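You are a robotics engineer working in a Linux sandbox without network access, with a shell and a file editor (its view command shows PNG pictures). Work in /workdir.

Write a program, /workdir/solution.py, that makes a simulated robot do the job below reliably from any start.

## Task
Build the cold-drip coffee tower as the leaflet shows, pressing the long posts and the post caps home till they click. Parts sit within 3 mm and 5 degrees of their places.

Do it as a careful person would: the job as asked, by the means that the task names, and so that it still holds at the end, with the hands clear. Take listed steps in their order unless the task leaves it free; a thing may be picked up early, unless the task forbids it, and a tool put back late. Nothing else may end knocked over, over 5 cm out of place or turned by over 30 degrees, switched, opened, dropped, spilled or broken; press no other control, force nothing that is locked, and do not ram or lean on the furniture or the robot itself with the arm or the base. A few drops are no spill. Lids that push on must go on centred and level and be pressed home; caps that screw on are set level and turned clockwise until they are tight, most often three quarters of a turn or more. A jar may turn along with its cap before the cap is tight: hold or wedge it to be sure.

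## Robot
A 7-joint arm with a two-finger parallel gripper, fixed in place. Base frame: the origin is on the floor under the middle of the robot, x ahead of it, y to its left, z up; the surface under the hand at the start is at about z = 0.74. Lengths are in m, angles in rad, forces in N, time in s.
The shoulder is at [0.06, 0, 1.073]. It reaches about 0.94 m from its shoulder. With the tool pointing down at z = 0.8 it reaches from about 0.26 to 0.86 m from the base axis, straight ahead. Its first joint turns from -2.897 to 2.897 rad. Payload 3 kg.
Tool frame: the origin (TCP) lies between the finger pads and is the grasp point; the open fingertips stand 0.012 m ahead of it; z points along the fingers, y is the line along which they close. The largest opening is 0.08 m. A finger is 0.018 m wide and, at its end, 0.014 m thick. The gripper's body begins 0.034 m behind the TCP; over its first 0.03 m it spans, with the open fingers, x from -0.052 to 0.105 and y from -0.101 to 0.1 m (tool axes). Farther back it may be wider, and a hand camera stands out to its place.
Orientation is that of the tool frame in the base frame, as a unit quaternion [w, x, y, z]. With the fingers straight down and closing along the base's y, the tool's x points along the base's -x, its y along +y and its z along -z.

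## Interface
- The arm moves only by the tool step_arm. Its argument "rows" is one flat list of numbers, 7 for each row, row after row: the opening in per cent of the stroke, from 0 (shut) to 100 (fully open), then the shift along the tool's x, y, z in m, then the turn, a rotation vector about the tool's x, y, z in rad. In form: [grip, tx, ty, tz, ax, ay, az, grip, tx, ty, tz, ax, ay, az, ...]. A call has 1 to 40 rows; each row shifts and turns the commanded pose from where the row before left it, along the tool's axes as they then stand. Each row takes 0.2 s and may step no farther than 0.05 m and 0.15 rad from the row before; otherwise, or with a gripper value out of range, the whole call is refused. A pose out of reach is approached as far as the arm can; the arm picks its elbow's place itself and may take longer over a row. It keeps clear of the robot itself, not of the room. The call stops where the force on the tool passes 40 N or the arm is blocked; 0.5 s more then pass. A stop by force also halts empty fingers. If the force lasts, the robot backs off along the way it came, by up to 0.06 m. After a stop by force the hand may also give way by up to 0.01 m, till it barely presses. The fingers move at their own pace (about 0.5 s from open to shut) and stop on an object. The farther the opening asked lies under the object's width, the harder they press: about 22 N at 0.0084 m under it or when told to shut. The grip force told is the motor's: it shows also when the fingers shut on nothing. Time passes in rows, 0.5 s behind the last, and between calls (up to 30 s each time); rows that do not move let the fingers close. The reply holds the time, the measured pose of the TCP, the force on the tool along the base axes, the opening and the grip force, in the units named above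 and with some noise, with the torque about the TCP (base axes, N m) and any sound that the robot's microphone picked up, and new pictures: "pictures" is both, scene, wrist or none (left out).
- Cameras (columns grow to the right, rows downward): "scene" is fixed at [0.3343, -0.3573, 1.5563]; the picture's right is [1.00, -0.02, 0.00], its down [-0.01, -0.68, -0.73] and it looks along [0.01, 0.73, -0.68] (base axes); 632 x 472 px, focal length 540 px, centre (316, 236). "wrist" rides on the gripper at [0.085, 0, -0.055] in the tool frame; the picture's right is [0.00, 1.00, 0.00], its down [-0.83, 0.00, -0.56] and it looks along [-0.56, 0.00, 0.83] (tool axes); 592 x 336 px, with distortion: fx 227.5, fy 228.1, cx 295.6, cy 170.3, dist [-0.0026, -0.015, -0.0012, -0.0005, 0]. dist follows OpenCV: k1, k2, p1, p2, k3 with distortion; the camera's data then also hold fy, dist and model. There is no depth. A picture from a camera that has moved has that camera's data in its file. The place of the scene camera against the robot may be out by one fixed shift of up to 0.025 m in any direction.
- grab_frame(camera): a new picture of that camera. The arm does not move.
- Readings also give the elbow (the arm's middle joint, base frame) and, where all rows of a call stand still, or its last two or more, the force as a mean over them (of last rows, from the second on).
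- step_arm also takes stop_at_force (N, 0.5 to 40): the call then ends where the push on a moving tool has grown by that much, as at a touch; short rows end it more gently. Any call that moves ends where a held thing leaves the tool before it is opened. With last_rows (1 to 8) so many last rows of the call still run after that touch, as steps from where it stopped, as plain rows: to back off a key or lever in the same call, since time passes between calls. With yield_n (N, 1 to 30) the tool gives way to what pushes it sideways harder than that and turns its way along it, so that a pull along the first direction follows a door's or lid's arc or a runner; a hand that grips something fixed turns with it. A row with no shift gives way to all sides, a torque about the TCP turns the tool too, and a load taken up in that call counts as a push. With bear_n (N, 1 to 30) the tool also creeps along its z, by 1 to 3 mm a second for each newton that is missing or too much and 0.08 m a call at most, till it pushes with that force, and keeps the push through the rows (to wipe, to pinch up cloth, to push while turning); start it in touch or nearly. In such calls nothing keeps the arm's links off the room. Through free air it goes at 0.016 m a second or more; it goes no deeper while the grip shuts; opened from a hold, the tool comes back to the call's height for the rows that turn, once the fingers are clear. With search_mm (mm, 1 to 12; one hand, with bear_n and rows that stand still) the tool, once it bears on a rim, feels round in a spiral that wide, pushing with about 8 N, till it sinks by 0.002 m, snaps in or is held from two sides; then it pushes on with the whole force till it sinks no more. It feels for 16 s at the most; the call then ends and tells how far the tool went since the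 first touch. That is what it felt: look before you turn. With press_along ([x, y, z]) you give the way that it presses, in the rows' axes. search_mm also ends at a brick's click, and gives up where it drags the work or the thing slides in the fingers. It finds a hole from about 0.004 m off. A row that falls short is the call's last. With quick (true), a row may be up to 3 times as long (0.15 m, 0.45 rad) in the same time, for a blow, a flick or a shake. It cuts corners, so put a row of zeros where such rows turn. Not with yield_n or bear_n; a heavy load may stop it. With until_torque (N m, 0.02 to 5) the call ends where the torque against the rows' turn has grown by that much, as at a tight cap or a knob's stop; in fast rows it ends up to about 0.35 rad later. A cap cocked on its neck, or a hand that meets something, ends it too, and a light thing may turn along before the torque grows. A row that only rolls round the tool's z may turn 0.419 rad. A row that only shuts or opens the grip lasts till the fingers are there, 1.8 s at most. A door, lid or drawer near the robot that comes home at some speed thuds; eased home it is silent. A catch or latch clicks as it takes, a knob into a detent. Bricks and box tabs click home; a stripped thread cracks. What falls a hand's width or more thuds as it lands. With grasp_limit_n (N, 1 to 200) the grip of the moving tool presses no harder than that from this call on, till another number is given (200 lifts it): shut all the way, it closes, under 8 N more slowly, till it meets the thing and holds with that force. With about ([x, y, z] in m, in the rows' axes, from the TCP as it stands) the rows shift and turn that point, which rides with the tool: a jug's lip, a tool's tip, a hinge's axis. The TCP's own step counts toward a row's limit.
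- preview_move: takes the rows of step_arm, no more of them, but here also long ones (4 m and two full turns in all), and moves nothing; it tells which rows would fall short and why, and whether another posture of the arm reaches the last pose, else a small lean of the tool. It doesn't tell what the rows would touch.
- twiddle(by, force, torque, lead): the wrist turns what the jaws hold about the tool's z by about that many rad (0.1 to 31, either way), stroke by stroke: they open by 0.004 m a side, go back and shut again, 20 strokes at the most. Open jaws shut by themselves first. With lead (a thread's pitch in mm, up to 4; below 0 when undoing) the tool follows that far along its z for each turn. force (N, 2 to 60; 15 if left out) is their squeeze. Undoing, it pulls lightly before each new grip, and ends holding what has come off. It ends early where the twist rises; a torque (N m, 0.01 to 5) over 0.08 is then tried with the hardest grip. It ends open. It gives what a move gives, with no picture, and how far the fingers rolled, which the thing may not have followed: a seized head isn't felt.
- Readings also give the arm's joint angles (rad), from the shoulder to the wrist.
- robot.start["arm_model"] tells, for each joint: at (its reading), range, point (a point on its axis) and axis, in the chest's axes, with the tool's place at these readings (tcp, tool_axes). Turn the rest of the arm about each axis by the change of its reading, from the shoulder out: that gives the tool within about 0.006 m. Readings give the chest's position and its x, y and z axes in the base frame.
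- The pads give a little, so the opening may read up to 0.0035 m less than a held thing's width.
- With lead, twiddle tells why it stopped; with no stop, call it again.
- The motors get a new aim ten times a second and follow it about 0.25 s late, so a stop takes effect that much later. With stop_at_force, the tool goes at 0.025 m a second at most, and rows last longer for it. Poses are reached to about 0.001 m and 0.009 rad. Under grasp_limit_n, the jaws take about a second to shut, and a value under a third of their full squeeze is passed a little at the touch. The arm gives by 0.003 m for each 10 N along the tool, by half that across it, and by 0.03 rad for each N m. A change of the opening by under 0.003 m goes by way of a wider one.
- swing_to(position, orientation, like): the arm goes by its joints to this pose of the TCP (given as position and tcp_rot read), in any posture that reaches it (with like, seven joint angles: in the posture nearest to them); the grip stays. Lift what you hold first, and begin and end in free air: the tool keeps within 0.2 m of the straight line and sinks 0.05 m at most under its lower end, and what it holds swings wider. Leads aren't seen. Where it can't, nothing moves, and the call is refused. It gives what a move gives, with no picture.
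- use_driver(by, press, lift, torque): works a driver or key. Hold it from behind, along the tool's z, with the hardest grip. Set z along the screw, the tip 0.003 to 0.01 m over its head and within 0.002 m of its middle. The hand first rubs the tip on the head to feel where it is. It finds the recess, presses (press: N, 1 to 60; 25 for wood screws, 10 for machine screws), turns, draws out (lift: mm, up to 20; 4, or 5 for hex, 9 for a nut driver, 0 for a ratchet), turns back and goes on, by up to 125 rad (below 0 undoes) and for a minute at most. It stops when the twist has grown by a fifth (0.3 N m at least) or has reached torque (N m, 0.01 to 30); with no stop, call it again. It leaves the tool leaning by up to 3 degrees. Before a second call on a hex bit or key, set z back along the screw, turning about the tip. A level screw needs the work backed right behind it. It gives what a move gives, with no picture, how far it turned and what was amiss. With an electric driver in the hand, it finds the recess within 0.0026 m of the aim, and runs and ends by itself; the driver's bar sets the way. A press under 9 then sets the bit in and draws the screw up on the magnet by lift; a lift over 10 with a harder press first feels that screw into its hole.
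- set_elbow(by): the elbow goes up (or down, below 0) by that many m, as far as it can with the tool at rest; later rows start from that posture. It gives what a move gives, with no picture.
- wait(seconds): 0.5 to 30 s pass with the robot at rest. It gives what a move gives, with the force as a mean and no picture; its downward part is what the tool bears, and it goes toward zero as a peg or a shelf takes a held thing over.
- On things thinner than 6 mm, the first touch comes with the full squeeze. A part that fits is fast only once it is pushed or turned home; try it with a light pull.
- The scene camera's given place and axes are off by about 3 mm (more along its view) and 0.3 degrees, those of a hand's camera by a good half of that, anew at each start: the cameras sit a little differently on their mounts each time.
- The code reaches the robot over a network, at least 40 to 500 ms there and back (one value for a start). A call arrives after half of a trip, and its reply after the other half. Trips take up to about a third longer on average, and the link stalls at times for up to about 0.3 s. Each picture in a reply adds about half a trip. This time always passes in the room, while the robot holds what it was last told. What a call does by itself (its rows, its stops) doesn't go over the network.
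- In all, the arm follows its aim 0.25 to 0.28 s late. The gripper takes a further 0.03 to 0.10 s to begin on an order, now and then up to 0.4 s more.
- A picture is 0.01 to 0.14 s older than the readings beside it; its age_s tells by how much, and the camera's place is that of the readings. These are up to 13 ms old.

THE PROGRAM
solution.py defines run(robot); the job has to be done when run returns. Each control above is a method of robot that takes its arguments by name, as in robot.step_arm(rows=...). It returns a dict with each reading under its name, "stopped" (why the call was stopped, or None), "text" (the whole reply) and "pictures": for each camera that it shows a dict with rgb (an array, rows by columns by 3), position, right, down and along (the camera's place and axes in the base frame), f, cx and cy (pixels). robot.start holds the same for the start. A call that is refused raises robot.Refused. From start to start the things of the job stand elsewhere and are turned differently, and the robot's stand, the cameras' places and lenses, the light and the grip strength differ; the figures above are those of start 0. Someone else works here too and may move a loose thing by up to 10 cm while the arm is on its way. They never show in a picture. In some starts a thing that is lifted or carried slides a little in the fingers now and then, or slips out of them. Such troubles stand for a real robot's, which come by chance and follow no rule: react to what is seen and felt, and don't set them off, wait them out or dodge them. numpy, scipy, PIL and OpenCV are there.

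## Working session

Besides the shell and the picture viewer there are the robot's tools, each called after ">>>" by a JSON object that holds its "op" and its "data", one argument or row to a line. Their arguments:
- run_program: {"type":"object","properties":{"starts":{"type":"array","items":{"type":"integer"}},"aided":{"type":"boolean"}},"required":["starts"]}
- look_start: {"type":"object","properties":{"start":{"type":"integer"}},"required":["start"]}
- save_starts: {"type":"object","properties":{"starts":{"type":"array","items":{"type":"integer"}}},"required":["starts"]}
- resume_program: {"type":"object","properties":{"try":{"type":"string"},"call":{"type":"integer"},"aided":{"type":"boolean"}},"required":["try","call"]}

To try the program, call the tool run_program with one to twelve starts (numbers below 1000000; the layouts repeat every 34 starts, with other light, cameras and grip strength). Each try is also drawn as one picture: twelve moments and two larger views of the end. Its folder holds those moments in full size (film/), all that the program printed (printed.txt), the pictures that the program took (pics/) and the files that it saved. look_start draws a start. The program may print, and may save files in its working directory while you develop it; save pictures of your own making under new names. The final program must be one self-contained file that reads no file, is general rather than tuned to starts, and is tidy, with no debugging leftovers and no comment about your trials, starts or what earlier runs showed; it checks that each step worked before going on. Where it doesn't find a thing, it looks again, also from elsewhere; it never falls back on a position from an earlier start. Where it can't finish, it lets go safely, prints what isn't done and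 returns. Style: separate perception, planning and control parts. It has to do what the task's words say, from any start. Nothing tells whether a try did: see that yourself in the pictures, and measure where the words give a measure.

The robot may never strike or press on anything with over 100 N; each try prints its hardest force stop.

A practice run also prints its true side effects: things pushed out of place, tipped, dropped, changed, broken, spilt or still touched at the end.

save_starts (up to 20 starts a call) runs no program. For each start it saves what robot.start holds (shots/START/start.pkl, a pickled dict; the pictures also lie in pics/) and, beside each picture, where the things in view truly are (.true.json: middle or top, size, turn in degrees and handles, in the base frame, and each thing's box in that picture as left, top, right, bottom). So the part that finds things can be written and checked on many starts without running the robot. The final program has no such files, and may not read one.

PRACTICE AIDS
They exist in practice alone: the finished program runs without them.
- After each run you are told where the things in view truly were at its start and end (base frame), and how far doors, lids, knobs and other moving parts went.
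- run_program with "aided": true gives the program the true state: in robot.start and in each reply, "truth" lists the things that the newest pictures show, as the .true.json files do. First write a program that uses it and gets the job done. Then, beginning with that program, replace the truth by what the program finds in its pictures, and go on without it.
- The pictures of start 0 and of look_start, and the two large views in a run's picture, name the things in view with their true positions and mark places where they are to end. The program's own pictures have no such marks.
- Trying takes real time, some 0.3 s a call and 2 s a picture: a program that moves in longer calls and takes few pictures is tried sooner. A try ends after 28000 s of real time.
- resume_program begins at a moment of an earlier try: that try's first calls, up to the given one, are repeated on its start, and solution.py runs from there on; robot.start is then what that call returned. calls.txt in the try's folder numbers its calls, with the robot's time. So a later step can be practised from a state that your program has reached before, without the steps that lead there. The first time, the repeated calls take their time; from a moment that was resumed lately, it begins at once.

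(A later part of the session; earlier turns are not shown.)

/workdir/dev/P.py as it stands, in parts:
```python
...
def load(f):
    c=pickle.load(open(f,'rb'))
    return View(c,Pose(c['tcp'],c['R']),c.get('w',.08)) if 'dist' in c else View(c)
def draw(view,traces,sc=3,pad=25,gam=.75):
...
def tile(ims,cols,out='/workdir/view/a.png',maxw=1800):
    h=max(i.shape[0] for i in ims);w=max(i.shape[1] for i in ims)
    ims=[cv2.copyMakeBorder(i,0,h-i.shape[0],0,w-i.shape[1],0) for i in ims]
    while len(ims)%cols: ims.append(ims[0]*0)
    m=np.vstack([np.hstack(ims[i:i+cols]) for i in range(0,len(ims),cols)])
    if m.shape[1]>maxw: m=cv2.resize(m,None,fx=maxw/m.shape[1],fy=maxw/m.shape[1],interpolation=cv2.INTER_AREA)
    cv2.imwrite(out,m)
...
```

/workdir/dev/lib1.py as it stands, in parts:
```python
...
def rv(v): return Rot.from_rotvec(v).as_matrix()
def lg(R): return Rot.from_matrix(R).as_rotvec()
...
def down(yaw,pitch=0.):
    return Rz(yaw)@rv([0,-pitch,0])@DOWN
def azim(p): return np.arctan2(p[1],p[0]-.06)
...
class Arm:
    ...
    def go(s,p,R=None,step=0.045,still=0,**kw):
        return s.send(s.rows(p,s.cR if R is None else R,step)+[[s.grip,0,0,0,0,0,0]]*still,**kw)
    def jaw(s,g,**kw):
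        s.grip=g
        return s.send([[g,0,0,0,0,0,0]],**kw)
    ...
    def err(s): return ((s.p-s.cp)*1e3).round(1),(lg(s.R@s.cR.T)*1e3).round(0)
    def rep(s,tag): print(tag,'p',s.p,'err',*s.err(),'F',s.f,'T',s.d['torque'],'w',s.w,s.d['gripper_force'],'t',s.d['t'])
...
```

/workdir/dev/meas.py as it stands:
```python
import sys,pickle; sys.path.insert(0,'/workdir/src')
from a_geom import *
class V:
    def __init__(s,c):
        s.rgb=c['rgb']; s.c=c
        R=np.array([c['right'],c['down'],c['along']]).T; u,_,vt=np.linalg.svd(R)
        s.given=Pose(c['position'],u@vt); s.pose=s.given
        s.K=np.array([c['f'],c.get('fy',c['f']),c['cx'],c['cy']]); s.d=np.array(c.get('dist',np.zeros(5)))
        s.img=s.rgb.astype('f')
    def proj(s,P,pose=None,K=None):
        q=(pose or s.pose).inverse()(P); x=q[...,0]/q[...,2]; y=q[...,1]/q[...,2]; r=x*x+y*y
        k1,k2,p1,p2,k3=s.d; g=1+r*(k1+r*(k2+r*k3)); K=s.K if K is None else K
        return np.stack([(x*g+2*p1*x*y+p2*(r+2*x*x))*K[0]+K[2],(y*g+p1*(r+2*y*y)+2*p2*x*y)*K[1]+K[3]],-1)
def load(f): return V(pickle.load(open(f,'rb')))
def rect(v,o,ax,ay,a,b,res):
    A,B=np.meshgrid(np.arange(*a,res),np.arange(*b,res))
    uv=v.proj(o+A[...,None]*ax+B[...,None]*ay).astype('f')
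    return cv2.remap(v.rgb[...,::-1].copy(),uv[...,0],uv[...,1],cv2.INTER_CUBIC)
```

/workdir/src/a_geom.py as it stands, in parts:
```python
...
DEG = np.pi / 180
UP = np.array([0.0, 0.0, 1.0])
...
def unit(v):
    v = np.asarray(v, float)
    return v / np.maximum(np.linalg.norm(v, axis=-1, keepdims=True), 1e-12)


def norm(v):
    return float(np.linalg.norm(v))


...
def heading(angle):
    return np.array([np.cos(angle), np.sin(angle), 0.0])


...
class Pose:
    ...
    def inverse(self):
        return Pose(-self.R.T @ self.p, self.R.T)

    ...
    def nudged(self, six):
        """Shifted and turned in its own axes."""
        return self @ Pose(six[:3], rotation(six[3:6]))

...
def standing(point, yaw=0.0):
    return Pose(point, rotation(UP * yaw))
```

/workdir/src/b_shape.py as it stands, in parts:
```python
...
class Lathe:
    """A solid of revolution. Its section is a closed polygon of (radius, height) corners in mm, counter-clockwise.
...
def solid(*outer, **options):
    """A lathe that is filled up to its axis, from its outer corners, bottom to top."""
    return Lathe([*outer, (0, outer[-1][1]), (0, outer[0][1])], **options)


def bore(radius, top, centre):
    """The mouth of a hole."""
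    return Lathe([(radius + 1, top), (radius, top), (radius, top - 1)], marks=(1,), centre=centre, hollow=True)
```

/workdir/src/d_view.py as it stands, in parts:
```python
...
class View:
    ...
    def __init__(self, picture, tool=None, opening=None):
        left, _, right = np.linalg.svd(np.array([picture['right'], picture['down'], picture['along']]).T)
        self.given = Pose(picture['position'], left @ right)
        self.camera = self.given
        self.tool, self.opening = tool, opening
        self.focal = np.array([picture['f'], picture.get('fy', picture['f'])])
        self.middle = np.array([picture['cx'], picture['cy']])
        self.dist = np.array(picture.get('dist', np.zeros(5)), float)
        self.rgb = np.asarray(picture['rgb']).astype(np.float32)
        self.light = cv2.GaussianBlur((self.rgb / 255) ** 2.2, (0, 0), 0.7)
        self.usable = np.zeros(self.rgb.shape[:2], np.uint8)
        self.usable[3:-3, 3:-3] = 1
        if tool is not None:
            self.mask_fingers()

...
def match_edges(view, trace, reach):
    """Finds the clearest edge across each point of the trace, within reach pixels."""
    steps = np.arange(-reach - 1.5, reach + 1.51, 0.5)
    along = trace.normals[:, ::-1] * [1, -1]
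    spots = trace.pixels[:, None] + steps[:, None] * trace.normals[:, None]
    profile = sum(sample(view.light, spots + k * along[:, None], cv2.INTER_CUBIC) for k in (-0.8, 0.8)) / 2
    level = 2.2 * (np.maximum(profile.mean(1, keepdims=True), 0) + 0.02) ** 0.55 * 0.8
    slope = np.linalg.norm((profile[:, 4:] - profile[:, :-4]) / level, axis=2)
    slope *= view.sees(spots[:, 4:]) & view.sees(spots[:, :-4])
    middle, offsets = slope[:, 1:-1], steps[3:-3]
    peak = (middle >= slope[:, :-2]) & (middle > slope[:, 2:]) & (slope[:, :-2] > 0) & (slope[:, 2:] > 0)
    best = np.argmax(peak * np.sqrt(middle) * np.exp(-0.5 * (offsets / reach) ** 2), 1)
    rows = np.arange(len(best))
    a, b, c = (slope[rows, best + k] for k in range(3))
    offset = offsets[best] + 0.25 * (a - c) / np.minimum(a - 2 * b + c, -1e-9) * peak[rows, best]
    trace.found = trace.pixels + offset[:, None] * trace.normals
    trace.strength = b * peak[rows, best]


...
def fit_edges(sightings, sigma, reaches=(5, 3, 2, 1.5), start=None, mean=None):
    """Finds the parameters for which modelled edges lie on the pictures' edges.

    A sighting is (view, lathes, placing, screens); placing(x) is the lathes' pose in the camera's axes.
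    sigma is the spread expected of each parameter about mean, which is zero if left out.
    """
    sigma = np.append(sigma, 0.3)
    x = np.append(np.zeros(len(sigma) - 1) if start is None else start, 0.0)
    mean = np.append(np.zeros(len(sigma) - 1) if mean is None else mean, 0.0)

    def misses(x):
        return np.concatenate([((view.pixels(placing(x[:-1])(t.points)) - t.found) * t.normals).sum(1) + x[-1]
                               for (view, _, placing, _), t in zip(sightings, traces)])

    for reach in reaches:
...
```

```bash
cd /workdir; python3 - <<'E'
import json,numpy as np
np.set_printoptions(precision=1,suppress=True,linewidth=170)
A=[];B=[]
for s in range(34):
    t=json.load(open(f'shots/{s}/pics/000_scene.true.json'))['things']
    sp=np.array([x['centre'][:2] for x in t if x['name']=='short post'])*1e3
    n=np.array([x['centre'][:2] for x in t if x['name']=='valve needle'][0])*1e3
    l=np.array([x['centre'][:2] for x in t if x['name']=='long post'][0])*1e3
    u=sp[2]-sp[0];u/=np.linalg.norm(u);v=np.array([-u[1],u[0]]);c=sp.mean(0)
    A.append([(q-c)@w for q in(sp[0],sp[2],n,l) for w in(u,v)])
    b=[x for x in t if x['name']=='tower base'][0]
    B.append([np.degrees(np.arctan2(u[1],u[0])-np.arctan2(c[1],c[0]-60)),np.linalg.norm(c-np.array(b['centre'][:2])*1e3),max(x['tilt'] for x in t)])
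A=np.array(A);print(A.mean(0),A.std(0));print(np.array(B).T)
E
python3 - <<'E'
import sys; sys.path.insert(0,'/workdir/dev')
from P import *
import meas
X,Y=np.eye(3)[:2]
u=heading(-32*DEG);w=heading(58*DEG)
ims=[]
for n in('rack0','rack1'):
    v=meas.load(f'runs/005_start0/{n}.pkl'); v.pose=v.given.nudged(np.array([.53,.67,-2.18,-1.98,-.86,.11])*1e-3)
    im=meas.rect(v,np.array((.5903,.3067,.757)),u,-w,(-.1,.15),(-.1,.05),.0004)
    for x in range(-100,150,10): cv2.line(im,(int((x+100)*2.5),0),(int((x+100)*2.5),10 if x%50 else 375),(0,0,255),1)
    for x in range(-100,50,10): cv2.line(im,(0,int((x+100)*2.5)),(10 if x%50 else 999,int((x+100)*2.5)),(0,0,255),1)
    ims.append(im)
for n,o in(('lid2',(.146,.864,.74)),('funnel2',(.278,.376,.74))):
    v=meas.load(f'runs/005_start0/{n}.pkl'); d=unit((np.array(o)-v.pose.p)*[1,1,0])
    im=meas.rect(v,np.array(o),np.cross(d,UP),-UP,(-.04,.04),(-.04,.02),.00016); im=np.clip((im/255.)**.6*330,0,255).astype('uint8'); ims.append(im)
tile(ims,2)
E
```

```text
[-56.    0.   56.1   0.  109.1  -0.2 -38.   56. ] [0.2 0.1 0.2 0.1 0.3 0.6 0.4 0.4]
[[-62.2 -35.5 -96.5 -78.3 -70.8 -56.1 -70.6 -87.1 -99.9 -75.4 -81.6 -88.5 -74.8 -61.6 -89.9 -96.5 -65.5 -75.2 -95.8 -51.8 -38.  -65.9 -58.4 -72.6 -71.6 -66.8 -63.8
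  -87.1 -29.8 -35.1 -63.  -62.  -92.4 -63. ]
 [219.5 295.1 210.3 229.6 210.7 257.1 282.9 224.6 249.5 224.  260.8 231.8 228.3 281.2 263.8 273.9 285.2 191.6 246.5 242.1 274.6 206.9 237.1 191.8 253.4 201.  212.4
  207.2 261.2 302.  222.8 186.2 201.5 238.7]
 [  1.    1.    1.    1.    1.    1.    1.    1.    1.    1.    1.    1.    1.    1.    1.    1.    1.    1.    1.    1.    1.    1.    1.    1.    1.    1.    1.
    1.    1.    1.    1.    1.    1.    1. ]]
```

View /workdir/view/a.png

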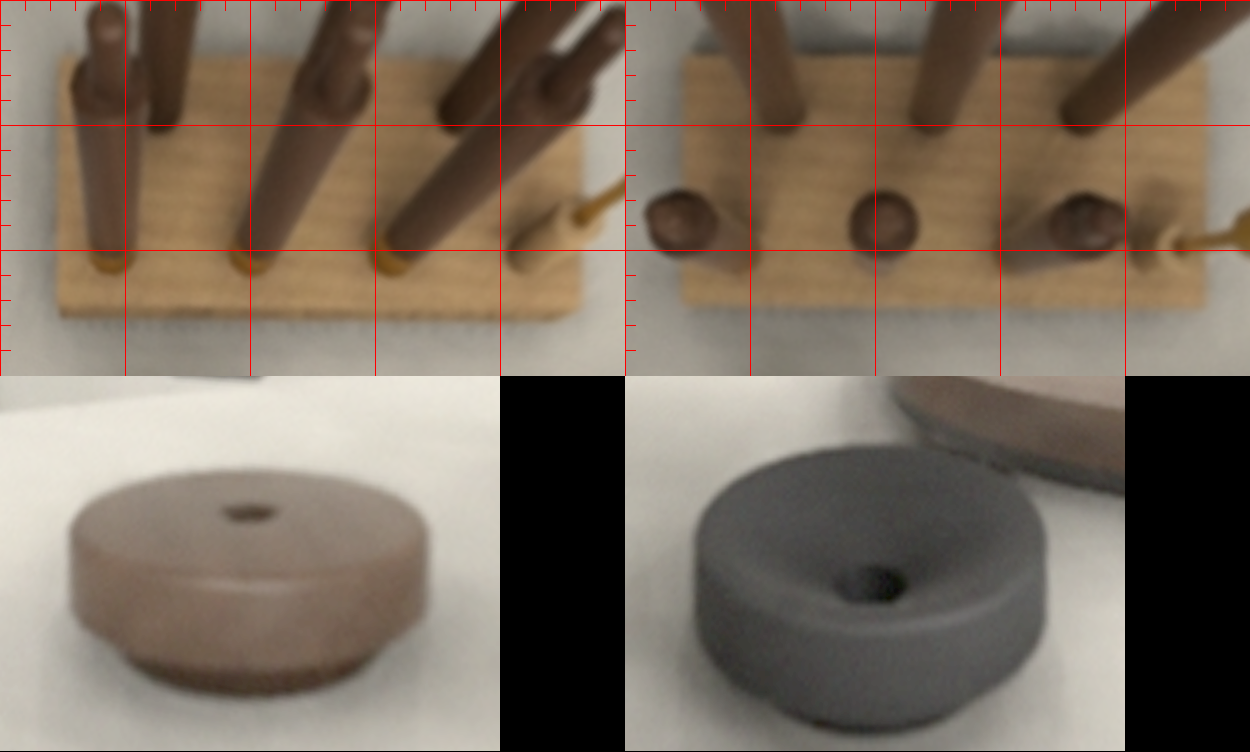

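```bash
cd /workdir; cat > src/c_kit.py <<'E'


POST_CIRCLE = 66
SOCKETS = [POST_CIRCLE * heading(k * 120 * DEG) for k in range(3)]

SHAPES = {
    'base': [Lathe([(84, 3), (84, 22), (39.8, 22), (39.8, 17), (0, 17), (0, 3)])] + [bore(5.1, 22, s) for s in SOCKETS],
    'shelf': [Lathe([(84, 0), (84, 12), (28.3, 12), (28.3, 0)])] + [bore(5.7, 12, s) for s in SOCKETS],
    'long post': [solid((3.8, 0), (5, 1.5), (5, 13), (10, 13), (10, 164), (5, 164), (5, 187), (3.3, 189))],
    'short post': [solid((10, 0), (10, 16), (10, 106), (5, 106), (5, 127), (3.3, 129), marks=(1,))],
    'cap': [solid((10, 0), (10, 16), (5.3, 22))],
    'needle': [solid((1, 0), (2.5, 6), (2.5, 107), (8, 107), (8, 127))],
    'filter': [solid((21, 0), (22, 1.5), (22, 5), (2.5, 5), (2.5, 44), (7, 44), (7, 58))],
    'shower lid': [Lathe([(22, 0), (23, 1.5), (23, 7), (28, 7), (28, 19), (25, 19), (21, 3), (0, 3), (0, 0)], marks=(5,))],
    'funnel lid': [solid((19, 0), (21, 2), (21, 8), (27, 8), (27, 19), (26, 20))],
    'flask lid': [solid((20, 0), (22, 2), (22, 8), (28, 8), (28, 19), (27, 20)), bore(4, 20, (0, 0, 0))],
    'carafe': [solid((36, 0), (38, 3), (38, 55), (26, 88), (26, 105), marks=(4,), clear=True)],
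    'cylinder': [Lathe([(33, 16), (33, 24), (27.5, 24), (27.5, 16)]), solid((27.5, 24), (27.5, 75), marks=(1,), clear=True)],
    'flask': [Lathe([(32, 13), (32, 19), (27, 19), (27, 13)]),
              solid((27, 19), (38, 32), (44, 48), (44, 62), (38, 77), (27, 89), (27, 105), marks=(6,), clear=True)],
}
E
cat > dev/ov.py <<'E'
import sys; sys.path.insert(0,'/workdir/dev')
from P import *
cal=np.array([.53,.67,-2.18,-1.98,-.86,.11])*1e-3
T={'shelf':('shelf',.289,.687,46),'lid':('flask lid',.2,.827,0),'filter':('filter',.129,.574,0),'shower':('shower lid',.042,.499,0),'cap':('cap',.222,.403,0),'funnel':('funnel lid',.278,.376,0),'carafe':('carafe',.512,.233,0),'cyl':('cylinder',.467,.107,0),'flask':('flask',.643,.104,0)}
ims=[]
for k in sys.argv[1:]:
    n,x,y,yaw=T[k]
    vs=[load(f'runs/005_start0/{k}{i}.pkl') for i in range(3)]
    P=[standing([x-.001,y+.0007,.739],yaw*DEG)]*3
    if k=='lid': P[2]=standing([.145,.8647,.739])
    for v in vs: v.camera=v.given.nudged(cal)
    for v,P0 in zip(vs,P):
        f=fit_edges([(v,SHAPES[n],lambda x:v.camera.inverse()@P0.nudged([*x[:2],0,0,0,x[2]]),())],[.003,.003,.03])
        print(k,round(f.support,2),f.count,f.x*1e3,f.spread*1e3)
        im=draw(v,f.traces,4,10); s=400/max(im.shape); ims.append(cv2.resize(im,None,fx=s,fy=s,interpolation=cv2.INTER_AREA))
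tile(ims,6,maxw=2000)
E
python3 dev/ov.py shelf lid filter shower cap funnel
```

```text
shelf 0.91 423 [ 0.04 -0.38  4.05] [0.08 0.07 5.9 ]
shelf 0.96 408 [-0.1  -0.43  3.6 ] [0.07 0.07 4.61]
shelf 0.96 362 [ 0.27 -0.41  3.72] [0.1  0.11 7.37]
lid 0.82 120 [ 0.28 -0.63 -0.  ] [ 0.18  0.22 30.  ]
lid 0.48 122 [ 1.13  0.06 -0.  ] [ 0.28  0.35 30.  ]
lid 0.94 146 [-0.48 -0.31 -0.  ] [ 0.19  0.26 30.  ]
filter 0.78 152 [0.02 0.54 0.  ] [ 0.11  0.15 30.  ]
filter 0.89 117 [ 0.15 -0.38  0.  ] [ 0.11  0.13 30.  ]
filter 0.83 175 [ 0.2  1.4 -0. ] [ 0.1   0.21 30.  ]
shower 0.73 256 [-0.64 -0.65 -0.01] [ 0.08  0.11 30.  ]
shower 0.84 237 [-0.54 -0.78 -0.  ] [ 0.07  0.07 30.  ]
shower 0.57 256 [-0.41  0.31 -0.  ] [ 0.14  0.21 30.  ]
cap 0.97 58 [ 0.42 -0.18 -0.  ] [ 0.13  0.16 30.  ]
cap 0.98 49 [ 0.28 -0.44 -0.  ] [ 0.14  0.18 30.  ]
cap 0.98 58 [ 0.52 -0.18 -0.  ] [ 0.22  0.32 30.  ]
funnel 0.07 134 [-0.43 -0.75 -0.  ] [ 0.54  0.37 30.  ]
funnel 0.0 123 [-0.  0.  0.] [ 3.  3. 30.]
funnel 0.54 146 [-0.81  0.21 -0.  ] [ 0.24  0.27 30.  ]
```

View /workdir/view/a.png

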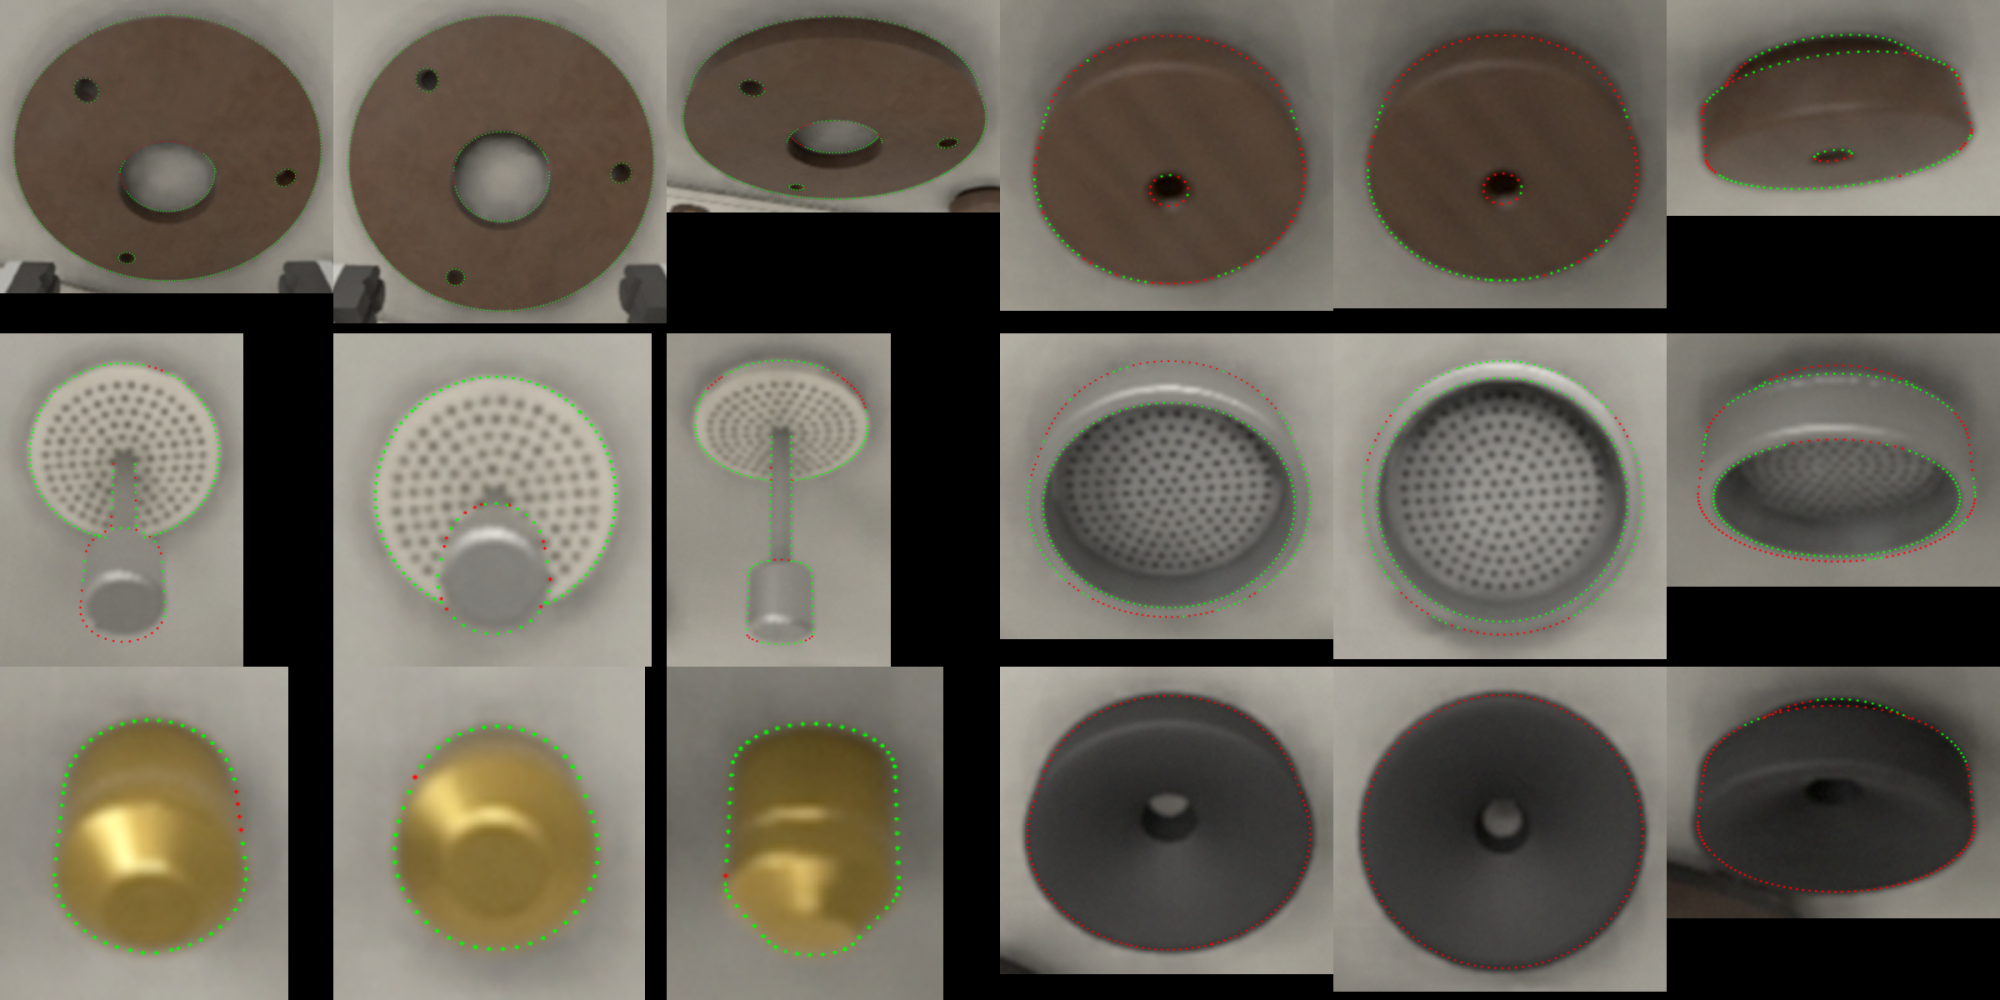

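```bash
cd /workdir; sed -i 's/sigma = np.append(sigma, 0.3)/sigma = np.append(sigma, 0.5)/; s/(self.rgb \/ 255) \*\* 2.2/(self.rgb \/ 255) ** 1.7/; s/level = 2.2 \* (np.maximum(profile.mean(1, keepdims=True), 0) + 0.02) \*\* 0.55 \* 0.8/level = 1.2 * (np.maximum(profile.mean(1, keepdims=True), 0) + 0.03) ** 0.7/' src/d_view.py; sed -i 's/tile(ims,6,maxw=2000)/tile(ims,5,maxw=2000)/; s/s=400/s=400/' dev/ov.py; python3 dev/ov.py carafe cyl flask
```

```text
carafe 0.76 204 [ 0.18 -0.78 -0.  ] [ 0.15  0.12 30.  ]
carafe 0.68 180 [ 0.01 -0.55 -0.  ] [ 0.17  0.17 30.  ]
carafe 0.64 201 [0.71 0.18 0.  ] [ 0.31  0.23 30.  ]
cyl 0.55 317 [ 0.67 -0.25 -0.  ] [ 0.13  0.14 30.  ]
cyl 0.58 276 [ 0.66 -0.16 -0.  ] [ 0.13  0.15 30.  ]
cyl 0.78 298 [ 2.61  0.27 -0.  ] [ 0.2   0.14 30.  ]
flask 0.41 345 [-0.98 -1.13  0.  ] [ 0.17  0.16 30.  ]
flask 0.53 334 [ 0.34 -1.53 -0.  ] [ 0.16  0.14 30.  ]
flask 0.51 317 [ 2.42 -1.08 -0.  ] [ 0.24  0.18 30.  ]
```

View /workdir/view/a.png

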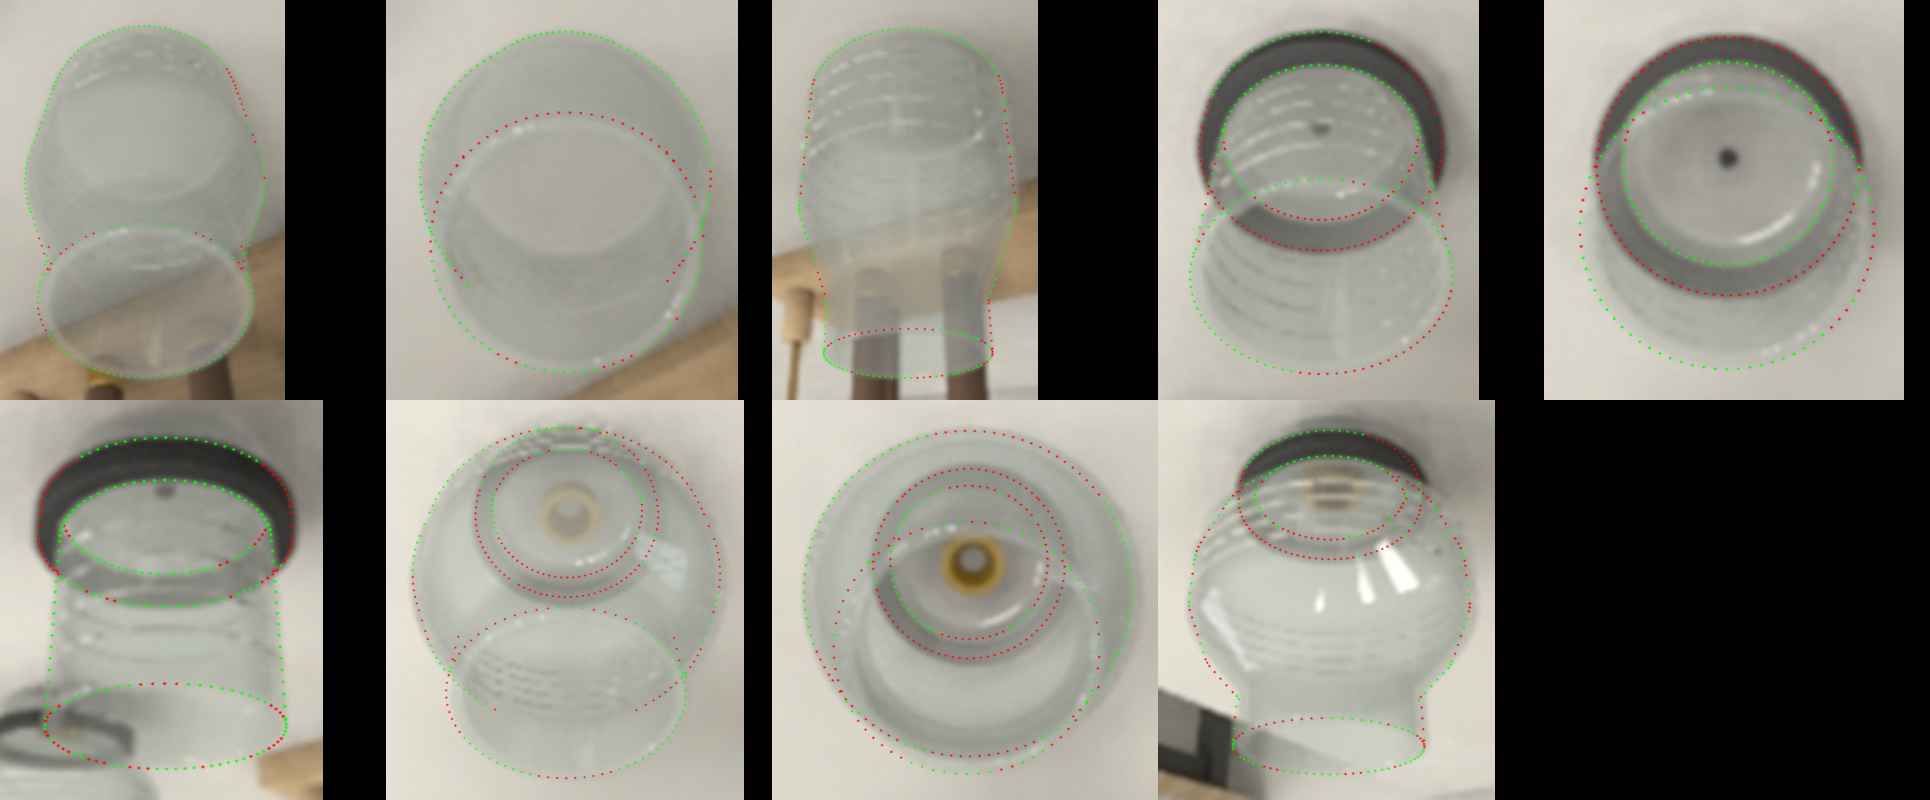

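```bash
cd /workdir; cat dev/lib1.py > solution.py; cat >> solution.py <<'E'
def run(robot):
    import sys; sys.stdout=open('log.txt','w')
    A=Arm(robot)
    t=np.array([.413,.434,.762]); az=azim(t); p=t+UP*.25; R=down(az); rng=np.random.default_rng(0)
    def rows_r(s,p,R,step=0.045,astep=0.14):
        dv=lg(s.cR.T@R); dp=np.array(p)-s.cp
        n=max(1,int(np.ceil(max(np.linalg.norm(dp)/step,np.linalg.norm(dv)/astep)-1e-6)))
        out=[]
        for i in range(n):
            a=(s.cR.T@(p-s.cp)/(n-i)).round(s.nd); b=(lg(s.cR.T@R)/(n-i)).round(s.nd)
            out.append([s.grip,*a,*b]); s.cp=s.cp+s.cR@a; s.cR=s.cR@rv(b)
        return out
    Arm.rows=rows_r
    for nd in (3,4,9):
        A.nd=nd
        for i in range(7):
            q=p+rng.normal(size=3)*[.08,.08,.02]; Rr=R@rv(rng.normal(size=3)*[.1,.1,.6])
            A.go(q,Rr); A.go(p+UP*.012,R); e0=np.r_[A.err()]; A.go(p+UP*.006); e1=np.r_[A.err()];A.go(p,R); print(nd,e0,e1,np.r_[A.err()],A.q[2])
    A.jaw(0)
    for xy,z in((t[:2]+[0.0,-.06],.762),(t[:2],.757),((.3,.5),.74)):
        A.go([*xy,.8],R); A.go([*xy,z+.018]); A.go([*xy,z+.005],step=.002,stop_at_force=3); A.rep('touch')
        for k in range(3): A.go(A.cp-UP*.0012,still=3); A.rep('  push')
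        A.go([*xy,.8])
    sys.stdout.flush()
E
```

```text
(no output)
```

>>> {"op": "run_program", "data": {
  "starts": [0]
}}

```text
start 0: the program ran to its end; ended at 125 s after 106 calls; force stops 0; side effects: none; picture: runs/009_start0/film.png
truly, at the start (base frame, m): tower base middle [0.413, 0.434, 0.751], turned -43.0 degrees; short post middle [0.544, 0.336, 0.822], turned -32.0 degrees; short post middle [0.591, 0.306, 0.822], turned -32.0 degrees; short post middle [0.639, 0.276, 0.822], turned -32.0 degrees; round shelf middle [0.289, 0.687, 0.746], turned -44.0 degrees; round shelf middle [-0.057, 0.729, 0.746], turned 21.0 degrees; glass carafe middle [0.512, 0.233, 0.792], turned 8.0 degrees; funnel lid middle [0.278, 0.376, 0.75], turned 48.0 degrees; grounds cylinder middle [0.467, 0.107, 0.777], turned 148.0 degrees; filter disc middle [0.129, 0.574, 0.769], turned -62.0 degrees; shower lid middle [0.042, 0.499, 0.749], turned -53.0 degrees; water flask middle [0.643, 0.104, 0.792], turned 35.0 degrees; flask lid middle [0.2, 0.827, 0.75], turned 119.0 degrees; valve needle middle [0.683, 0.247, 0.807], turned -32.0 degrees; long post middle [0.589, 0.373, 0.839], turned -32.0 degrees; post cap middle [0.222, 0.403, 0.751], turned 125.0 degrees
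truly, at the end (base frame, m): tower base middle [0.413, 0.434, 0.751], turned -43.0 degrees; short post middle [0.544, 0.336, 0.822], turned -32.0 degrees; short post middle [0.591, 0.306, 0.822], turned -32.0 degrees; short post middle [0.639, 0.276, 0.822], turned -32.0 degrees; round shelf middle [0.289, 0.687, 0.746], turned -44.0 degrees; round shelf middle [-0.057, 0.729, 0.746], turned 21.0 degrees; glass carafe middle [0.512, 0.233, 0.792], turned 8.0 degrees; funnel lid middle [0.278, 0.376, 0.75], turned 48.0 degrees; grounds cylinder middle [0.467, 0.107, 0.777], turned 148.0 degrees; filter disc middle [0.129, 0.574, 0.769], turned -62.0 degrees; shower lid middle [0.042, 0.499, 0.749], turned -53.0 degrees; water flask middle [0.643, 0.104, 0.792], turned 35.0 degrees; flask lid middle [0.2, 0.827, 0.75], turned 119.0 degrees; valve needle middle [0.683, 0.247, 0.807], turned -32.0 degrees; long post middle [0.589, 0.373, 0.839], turned -32.0 degrees; post cap middle [0.222, 0.403, 0.751], turned 125.0 degrees
```

```bash
cd /workdir; cat runs/009_start0/log.txt | cut -c1-150
```

```text
3 [ 0.1  0.3 -0.9  3.   4.   1. ] [-1.  1.  0.  3.  4.  1.] [-0.3 -0.   0.7  3.   4.   1. ] -0.002
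3 [ 0.   1.8 -0.6  3.  -5.  -4. ] [ 0.4  1.3 -0.9  0.   0.  -4. ] [ 0.7  1.5  0.1  1.  -2.  -4. ] -0.049
3 [ 0.6 -2.  -1.2  0.   0.  -1. ] [ 0.8 -1.1 -0.8 -1.  -1.  -1. ] [-0.2 -0.5 -0.4 -1.  -1.  -1. ] 0.007
3 [ 1.  -0.5 -0.1  2.  -3.  -1. ] [ 0.1 -0.1  0.7 -2.  -3.  -6. ] [ 1.2 -0.1  0.6 -2.  -3.  -6. ] -0.045
3 [ 2.1  0.4  1.3  3.  -5.   5. ] [0.9 1.  0.4 2.  1.  3. ] [ 1.  -0.   1.2  5.   0.   3. ] -0.024
3 [-0.9  1.2 -1.4 -5.  -0.   0. ] [-1.1  1.1 -1.1 -5.  -0.   0. ] [-0.7  1.4 -0.4 -4.  -2.   0. ] -0.007
3 [ 0.6  0.  -0.4 -2.  -3.   3. ] [ 0.4 -0.1  0.  -2.  -3.  -1. ] [ 0.9  0.1  0.5 -2.  -5.  -1. ] 0.019
4 [-0.7 -0.4  0.3  1.  -2.   1. ] [-0.7  0.3  0.5 -2.  -1.  -5. ] [ 0.5 -0.5  0.2 -2.  -1.  -5. ] -0.026
4 [ 0.9  1.9 -0.6  1.  -2.  -4. ] [ 1.2  1.8 -0.1 -2.  -1.  -5. ] [ 0.2  1.1  0.6 -2.  -1.  -5. ] -0.054
4 [-0.7  0.5  0.9  2.   1.   1. ] [-0.2 -0.   1.  -0.  -0.   4. ] [-0.1  0.2  1.1  1.  -2.   4. ] -0.023
4 [ 1.5  1.9  0.6 -6.   4.   4. ] [ 1.3  1.3  0.  -2.   4.   5. ] [ 1.4  1.1  0.3 -2.   4.   5. ] -0.07
4 [ 1.3 -0.8 -1.   2.  -4.  -1. ] [ 0.5 -0.2  0.2 -4.   0.  -1. ] [ 0.6  0.4 -0.3 -3.   1.  -1. ] -0.04
4 [-1.   0.1 -0.5 -3.  -4.   4. ] [-0.8  0.1 -0.  -2.  -1.   3. ] [ 0.5  0.5  0.1  1.  -2.   3. ] -0.014
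4 [-0.5  1.   0.   3.   4.  -1. ] [-0.7  1.2  1.1  0.   4.   1. ] [-0.7  1.2  0.8  0.   4.   1. ] -0.049
9 [-0.5 -0.3  0.5 -1.   2.   1. ] [-0.5 -0.5  0.9 -2.  -1.  -1. ] [-0.4 -0.1  0.4 -2.  -1.  -1. ] -0.012
9 [-0.5 -1.4 -0.6  3.   4.   5. ] [-0.1 -0.6 -0.7  0.   4.   1. ] [-0.2  0.6  0.4  0.   4.   1. ] -0.061
9 [ 1.   0.9  0.8 -1.  -3.   1. ] [ 1.   0.6  0.8 -2.  -1.  -1. ] [-0.2  0.2  1.1  1.  -2.  -1. ] -0.035
9 [ 0.8  1.7 -0.4 -7.   1.   3. ] [ 0.5  0.6 -0.3 -3.   1.   1. ] [ 0.4  0.7  0.6 -2.  -1.   1. ] -0.089
9 [-0.4  0.6  2.5  2.   1.   5. ] [-0.7  0.4  1.6 -2.  -1.   3. ] [-0.5  0.5  1.2  1.  -2.   3. ] -0.037
9 [-0.1  0.4  0.5  4.  -3.   3. ] [-0.1  0.2 -0.3  4.  -3.  -1. ] [-0.   0.2  0.5  4.  -3.  -1. ] -0.009
9 [ 0.7 -0.4 -0.8  2.  -4.  -1. ] [-0.1  0.1 -0.8 -0.   0.   1. ] [ 0.4  0.3  0.1  1.  -2.   1. ] -0.101
   >> ["stopped in row 6: the force on the tool changed by as much as was asked; the commanded pose now lies on the row's line, as far along as the to
touch p [0.413  0.3742 0.774 ] err [0. 0. 0.] [0. 0. 0.] F [-0.3 -0.3  0.3] T [0.04, 0.02, -0.01] w 0.0 16.2 t 103.7
  push p [0.413  0.3742 0.774 ] err [0.  0.  1.2] [0. 0. 0.] F [-0.63 -0.62  2.77] T [-0.01, 0.01, -0.01] w 0.0 16.5 t 105.0
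  push p [0.413  0.3742 0.774 ] err [0.  0.  2.4] [0. 0. 0.] F [-1.97 -2.03  7.31] T [-0.05, 0.03, -0.01] w 0.0 16.2 t 106.4
  push p [0.413  0.3742 0.774 ] err [0.  0.  3.6] [0. 0. 0.] F [-2.18 -2.62 10.43] T [-0.05, 0.02, 0.01] w 0.0 16.5 t 107.8
   >> ["stopped in row 5: the force on the tool changed by as much as was asked; the commanded pose now lies on the row's line, as far along as the to
touch p [0.4132 0.4331 0.7694] err [0. 0. 0.] [0. 0. 0.] F [-0.5  0.6  0.4] T [0.0, 0.05, 0.02] w 0.0 16.2 t 111.9
  push p [0.4132 0.4332 0.7694] err [0.  0.1 1.2] [0. 0. 0.] F [-0.49 -0.46  2.5 ] T [-0.04, 0.0, 0.02] w 0.0 16.2 t 113.3
  push p [0.4132 0.4332 0.7694] err [0.  0.1 2.4] [0. 0. 0.] F [-1.12 -1.37  5.19] T [-0.07, 0.07, 0.01] w 0.0 15.8 t 114.7
  push p [0.4132 0.4332 0.7694] err [0.  0.1 3.6] [0. 0. 0.] F [-1.55 -2.1   7.18] T [-0.02, 0.04, -0.02] w 0.0 16.1 t 116.1
   >> ["stopped in row 5: the force on the tool changed by as much as was asked; the commanded pose now lies on the row's line, as far along as the to
touch p [0.3006 0.5008 0.7523] err [0. 0. 0.] [0. 0. 0.] F [-0.2  1.2 -0.2] T [0.0, 0.01, 0.0] w 0.0 16.4 t 120.3
  push p [0.3006 0.5007 0.7522] err [ 0.  -0.1  1.1] [0. 0. 0.] F [ 0.14 -0.03  0.15] T [0.01, 0.02, 0.0] w 0.0 16.6 t 121.7
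  push p [0.3006 0.5008 0.7522] err [ 0.  -0.   2.3] [-2. -1.  0.] F [-0.4  -1.58  4.73] T [-0.05, 0.01, 0.02] w 0.0 16.6 t 123.0
  push p [0.3006 0.5008 0.7522] err [ 0.  -0.   3.5] [-2. -1.  0.] F [-1.51 -2.66  6.71] T [-0.05, 0.01, 0.0] w 0.0 15.7 t 124.4
```

```bash
cd /workdir; cat dev/lib1.py > solution.py; cat >> solution.py <<'E'
def run(robot):
    import sys; sys.stdout=open('log.txt','w')
    A=Arm(robot)
    t=np.array([.413,.434,.762]); az=azim(t); p=t+UP*.2; R=down(az)
    A.go(p,R,still=3)
    for name,d in(('y',R[:,1]),('x',R[:,0])):
        for sgn in (1,-1):
            for i in range(12):
                A.go(A.cp+d*.0003*sgn); print(name,(R.T@(A.cp-p)*1e3).round(1),(R.T@(A.p-p)*1e3).round(1),(A.q*1e3).round(0).astype(int))
    for i in range(14):
        A.go(A.cp-UP*.001); print('z',(R.T@(A.cp-p)*1e3).round(1),(R.T@(A.p-A.cp)*1e3).round(1),(A.q*1e3).round(0).astype(int))
    sys.stdout.flush()
E
```

```text
(no output)
```

>>> {"op": "run_program", "data": {
  "starts": [0]
}}

```text
start 0: the program ran to its end; ended at 51 s after 63 calls; force stops 0; side effects: none; picture: runs/010_start0/film.png
truly, at the start (base frame, m): tower base middle [0.413, 0.434, 0.751], turned -43.0 degrees; short post middle [0.544, 0.336, 0.822], turned -32.0 degrees; short post middle [0.591, 0.306, 0.822], turned -32.0 degrees; short post middle [0.639, 0.276, 0.822], turned -32.0 degrees; round shelf middle [0.289, 0.687, 0.746], turned -44.0 degrees; round shelf middle [-0.057, 0.729, 0.746], turned 21.0 degrees; glass carafe middle [0.512, 0.233, 0.792], turned 8.0 degrees; funnel lid middle [0.278, 0.376, 0.75], turned 48.0 degrees; grounds cylinder middle [0.467, 0.107, 0.777], turned 148.0 degrees; filter disc middle [0.129, 0.574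, 0.769], turned -62.0 degrees; shower lid middle [0.042, 0.499, 0.749], turned -53.0 degrees; water flask middle [0.643, 0.104, 0.792], turned 35.0 degrees; flask lid middle [0.2, 0.827, 0.75], turned 119.0 degrees; valve needle middle [0.683, 0.247, 0.807], turned -32.0 degrees; long post middle [0.589, 0.373, 0.839], turned -32.0 degrees; post cap middle [0.222, 0.403, 0.751], turned 125.0 degrees
truly, at the end (base frame, m): tower base middle [0.413, 0.434, 0.751], turned -43.0 degrees; short post middle [0.544, 0.336, 0.822], turned -32.0 degrees; short post middle [0.591, 0.306, 0.822], turned -32.0 degrees; short post middle [0.639, 0.276, 0.822], turned -32.0 degrees; round shelf middle [0.289, 0.687, 0.746], turned -44.0 degrees; round shelf middle [-0.057, 0.729, 0.746], turned 21.0 degrees; glass carafe middle [0.512, 0.233, 0.792], turned 8.0 degrees; funnel lid middle [0.278, 0.376, 0.75], turned 48.0 degrees; grounds cylinder middle [0.467, 0.107, 0.777], turned 148.0 degrees; filter disc middle [0.129, 0.574, 0.769], turned -62.0 degrees; shower lid middle [0.042, 0.499, 0.749], turned -53.0 degrees; water flask middle [0.643, 0.104, 0.792], turned 35.0 degrees; flask lid middle [0.2, 0.827, 0.75], turned 119.0 degrees; valve needle middle [0.683, 0.247, 0.807], turned -32.0 degrees; long post middle [0.589, 0.373, 0.839], turned -32.0 degrees; post cap middle [0.222, 0.403, 0.751], turned 125.0 degrees
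```

```bash
cd /workdir; cat runs/010_start0/log.txt | tr -s ' ' | cut -c1-150
```

```text
y [-0. 0.3 0. ] [-0.8 -0.1 0.2] [ 876 171 10 2152 2 819 -2]
y [-0. 0.6 0. ] [-0.1 0.6 0.2] [ 878 169 10 2154 2 817 0]
y [-0. 0.9 0. ] [-0.1 0.6 0.1] [ 878 169 10 2154 2 817 0]
y [-0. 1.2 0. ] [-0.1 0.6 0.2] [ 878 169 10 2154 2 817 0]
y [-0. 1.5 0. ] [-0.1 0.6 0.2] [ 878 169 10 2154 2 817 0]
y [-0. 1.8 0. ] [-0.1 0.6 0.2] [ 878 169 10 2154 2 817 0]
y [-0. 2.1 0. ] [-0.1 2.1 0. ] [ 878 169 12 2154 2 819 3]
y [-0. 2.4 0. ] [-0.1 2. 0.1] [ 878 169 12 2154 2 819 2]
y [-0. 2.7 0. ] [-0.1 2.1 0.1] [ 878 169 12 2154 2 819 2]
y [-0. 3. 0.] [-0.5 3.6 0.2] [ 880 169 14 2152 2 819 5]
y [-0. 3.3 0. ] [-0.5 3.5 0.3] [ 880 169 14 2152 2 819 5]
y [-0. 3.6 0. ] [-0.5 3.5 0.2] [ 880 169 14 2152 2 819 5]
y [-0. 3.3 0. ] [-0.5 3.5 0.3] [ 880 169 14 2152 2 819 5]
y [-0. 3. 0.] [-0.5 3.5 0.3] [ 880 169 14 2152 2 819 5]
y [-0. 2.7 0. ] [0.5 2.5 0.2] [ 880 168 14 2155 2 817 3]
y [-0. 2.4 0. ] [-0.3 1.8 0.1] [ 878 169 12 2154 2 819 2]
y [-0. 2.1 0. ] [-0.3 1.9 0.1] [ 878 169 12 2154 2 819 2]
y [-0. 1.8 0. ] [-0.3 1.9 0.1] [ 878 169 12 2154 2 819 2]
y [-0. 1.5 0. ] [-0.3 1.9 0.1] [ 878 169 12 2154 2 819 2]
y [-0. 1.2 0. ] [-0.3 1.9 0.1] [ 878 169 12 2154 2 819 2]
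y [-0. 0.9 0. ] [-0.3 1.9 0.1] [ 878 169 12 2154 2 819 2]
y [-0. 0.6 0. ] [-0.2 0.4 0.2] [ 876 169 12 2154 2 817 0]
y [-0. 0.3 0. ] [-0.2 0.5 0.2] [ 876 169 12 2154 2 817 0]
y [0. 0. 0.] [-0.2 0.5 0.2] [ 876 169 12 2154 2 817 0]
x [0.3 0. 0. ] [-0.7 -0.4 0. ] [ 876 171 10 2152 2 819 -2]
x [0.6 0. 0. ] [ 0. -1.1 0.3] [ 874 168 10 2155 2 817 -3]
x [0.9 0. 0. ] [ 0.6 -0.2 0.2] [ 876 166 12 2157 2 817 -2]
x [1.2 0. 0. ] [ 0.6 -0.2 0.1] [ 874 166 12 2157 2 817 -2]
x [1.5 0. 0. ] [ 0.6 -0.2 0.1] [ 874 166 12 2157 2 817 -2]
x [1.8 0. 0. ] [ 0.6 -0.2 0.1] [ 874 166 12 2157 2 817 -2]
x [2.1 0. 0. ] [ 1.7 -1. 0.1] [ 874 164 10 2161 2 815 -3]
x [2.4 0. 0. ] [ 1.6 -0.9 0.1] [ 874 164 10 2159 2 817 -3]
x [2.7 0. 0. ] [ 1.6 -0.9 0.1] [ 874 164 10 2159 2 817 -3]
x [3. 0. 0.] [ 2.2 -0.1 0.2] [ 874 162 12 2162 2 815 -2]
x [3.3 0. 0. ] [ 2.2 -0.2 0.2] [ 874 162 12 2162 2 815 -2]
x [3.6 0. 0. ] [ 3.5 -0.1 0.1] [ 874 159 12 2168 2 813 -2]
x [3.3 0. 0. ] [ 3.5 -0.1 0.2] [ 874 159 12 2168 2 813 -2]
x [3. 0. 0.] [ 2.9 -0.8 -0.7] [ 874 159 12 2164 2 817 -3]
x [2.7 0. 0. ] [ 2.2 -0.2 -0.8] [ 874 161 12 2161 2 819 -2]
x [2.4 0. 0. ] [ 2.2 -0.2 0.2] [ 874 162 12 2162 2 815 -2]
x [2.1 0. 0. ] [ 2.2 -0.2 0.2] [ 874 162 12 2162 2 815 -2]
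x [1.8 0. 0. ] [ 1.7 -1. 0.1] [ 873 164 12 2159 2 817 -3]
x [1.5 0. 0. ] [ 0.8 -0.4 0.2] [ 874 166 12 2157 2 817 -2]
x [1.2 0. 0. ] [ 0.9 -0.5 0.2] [ 874 166 12 2157 2 817 -2]
x [0.9 0. 0. ] [ 0.9 -0.5 0.2] [ 874 166 12 2157 2 817 -2]
x [0.6 0. 0. ] [ 0.9 -0.5 0.2] [ 874 166 12 2157 2 817 -2]
x [0.3 0. 0. ] [0.1 0.2 0.2] [ 874 169 12 2154 2 819 0]
x [0. 0. 0.] [0.2 0.1 0.2] [ 874 169 12 2154 2 817 0]
z [0. 0. 1.] [-0.3 0.3 0.3] [ 874 171 14 2155 2 815 0]
z [0. 0. 2.] [0. 0. 0.2] [ 874 173 14 2155 2 813 0]
z [0. 0. 3.] [0.2 0.1 0.4] [ 874 173 14 2157 2 810 0]
z [0. 0. 4.] [-0.6 -0.9 0.5] [ 873 176 12 2155 2 808 -2]
z [0. 0. 5.] [0.1 0.1 0.4] [ 874 176 14 2159 2 805 0]
z [0. 0. 6.] [ 0. 0. -0.6] [ 874 176 14 2157 2 805 -2]
z [0. 0. 7.] [ 0.1 0. -0.6] [ 874 178 14 2159 2 803 -2]
z [0. 0. 8.] [-0.2 0.1 0.7] [ 874 183 14 2159 2 798 0]
z [0. 0. 9.] [ 0. -0.1 0.8] [ 873 185 14 2161 2 796 0]
z [ 0. 0. 10.] [-0.1 -0.1 -0.3] [ 873 185 14 2161 2 796 0]
z [ 0. 0. 11.] [-0.4 -0.2 1.1] [ 873 188 14 2161 2 791 0]
z [ 0. 0. 12.] [-0.2 -0.1 0.9] [ 873 190 14 2162 2 787 0]
z [ 0. 0. 13.] [0.3 0.8 0.7] [ 874 190 16 2164 0 785 2]
z [ 0. 0. 14.] [-0.3 -0.1 1. ] [ 873 194 14 2162 2 784 -2]
```

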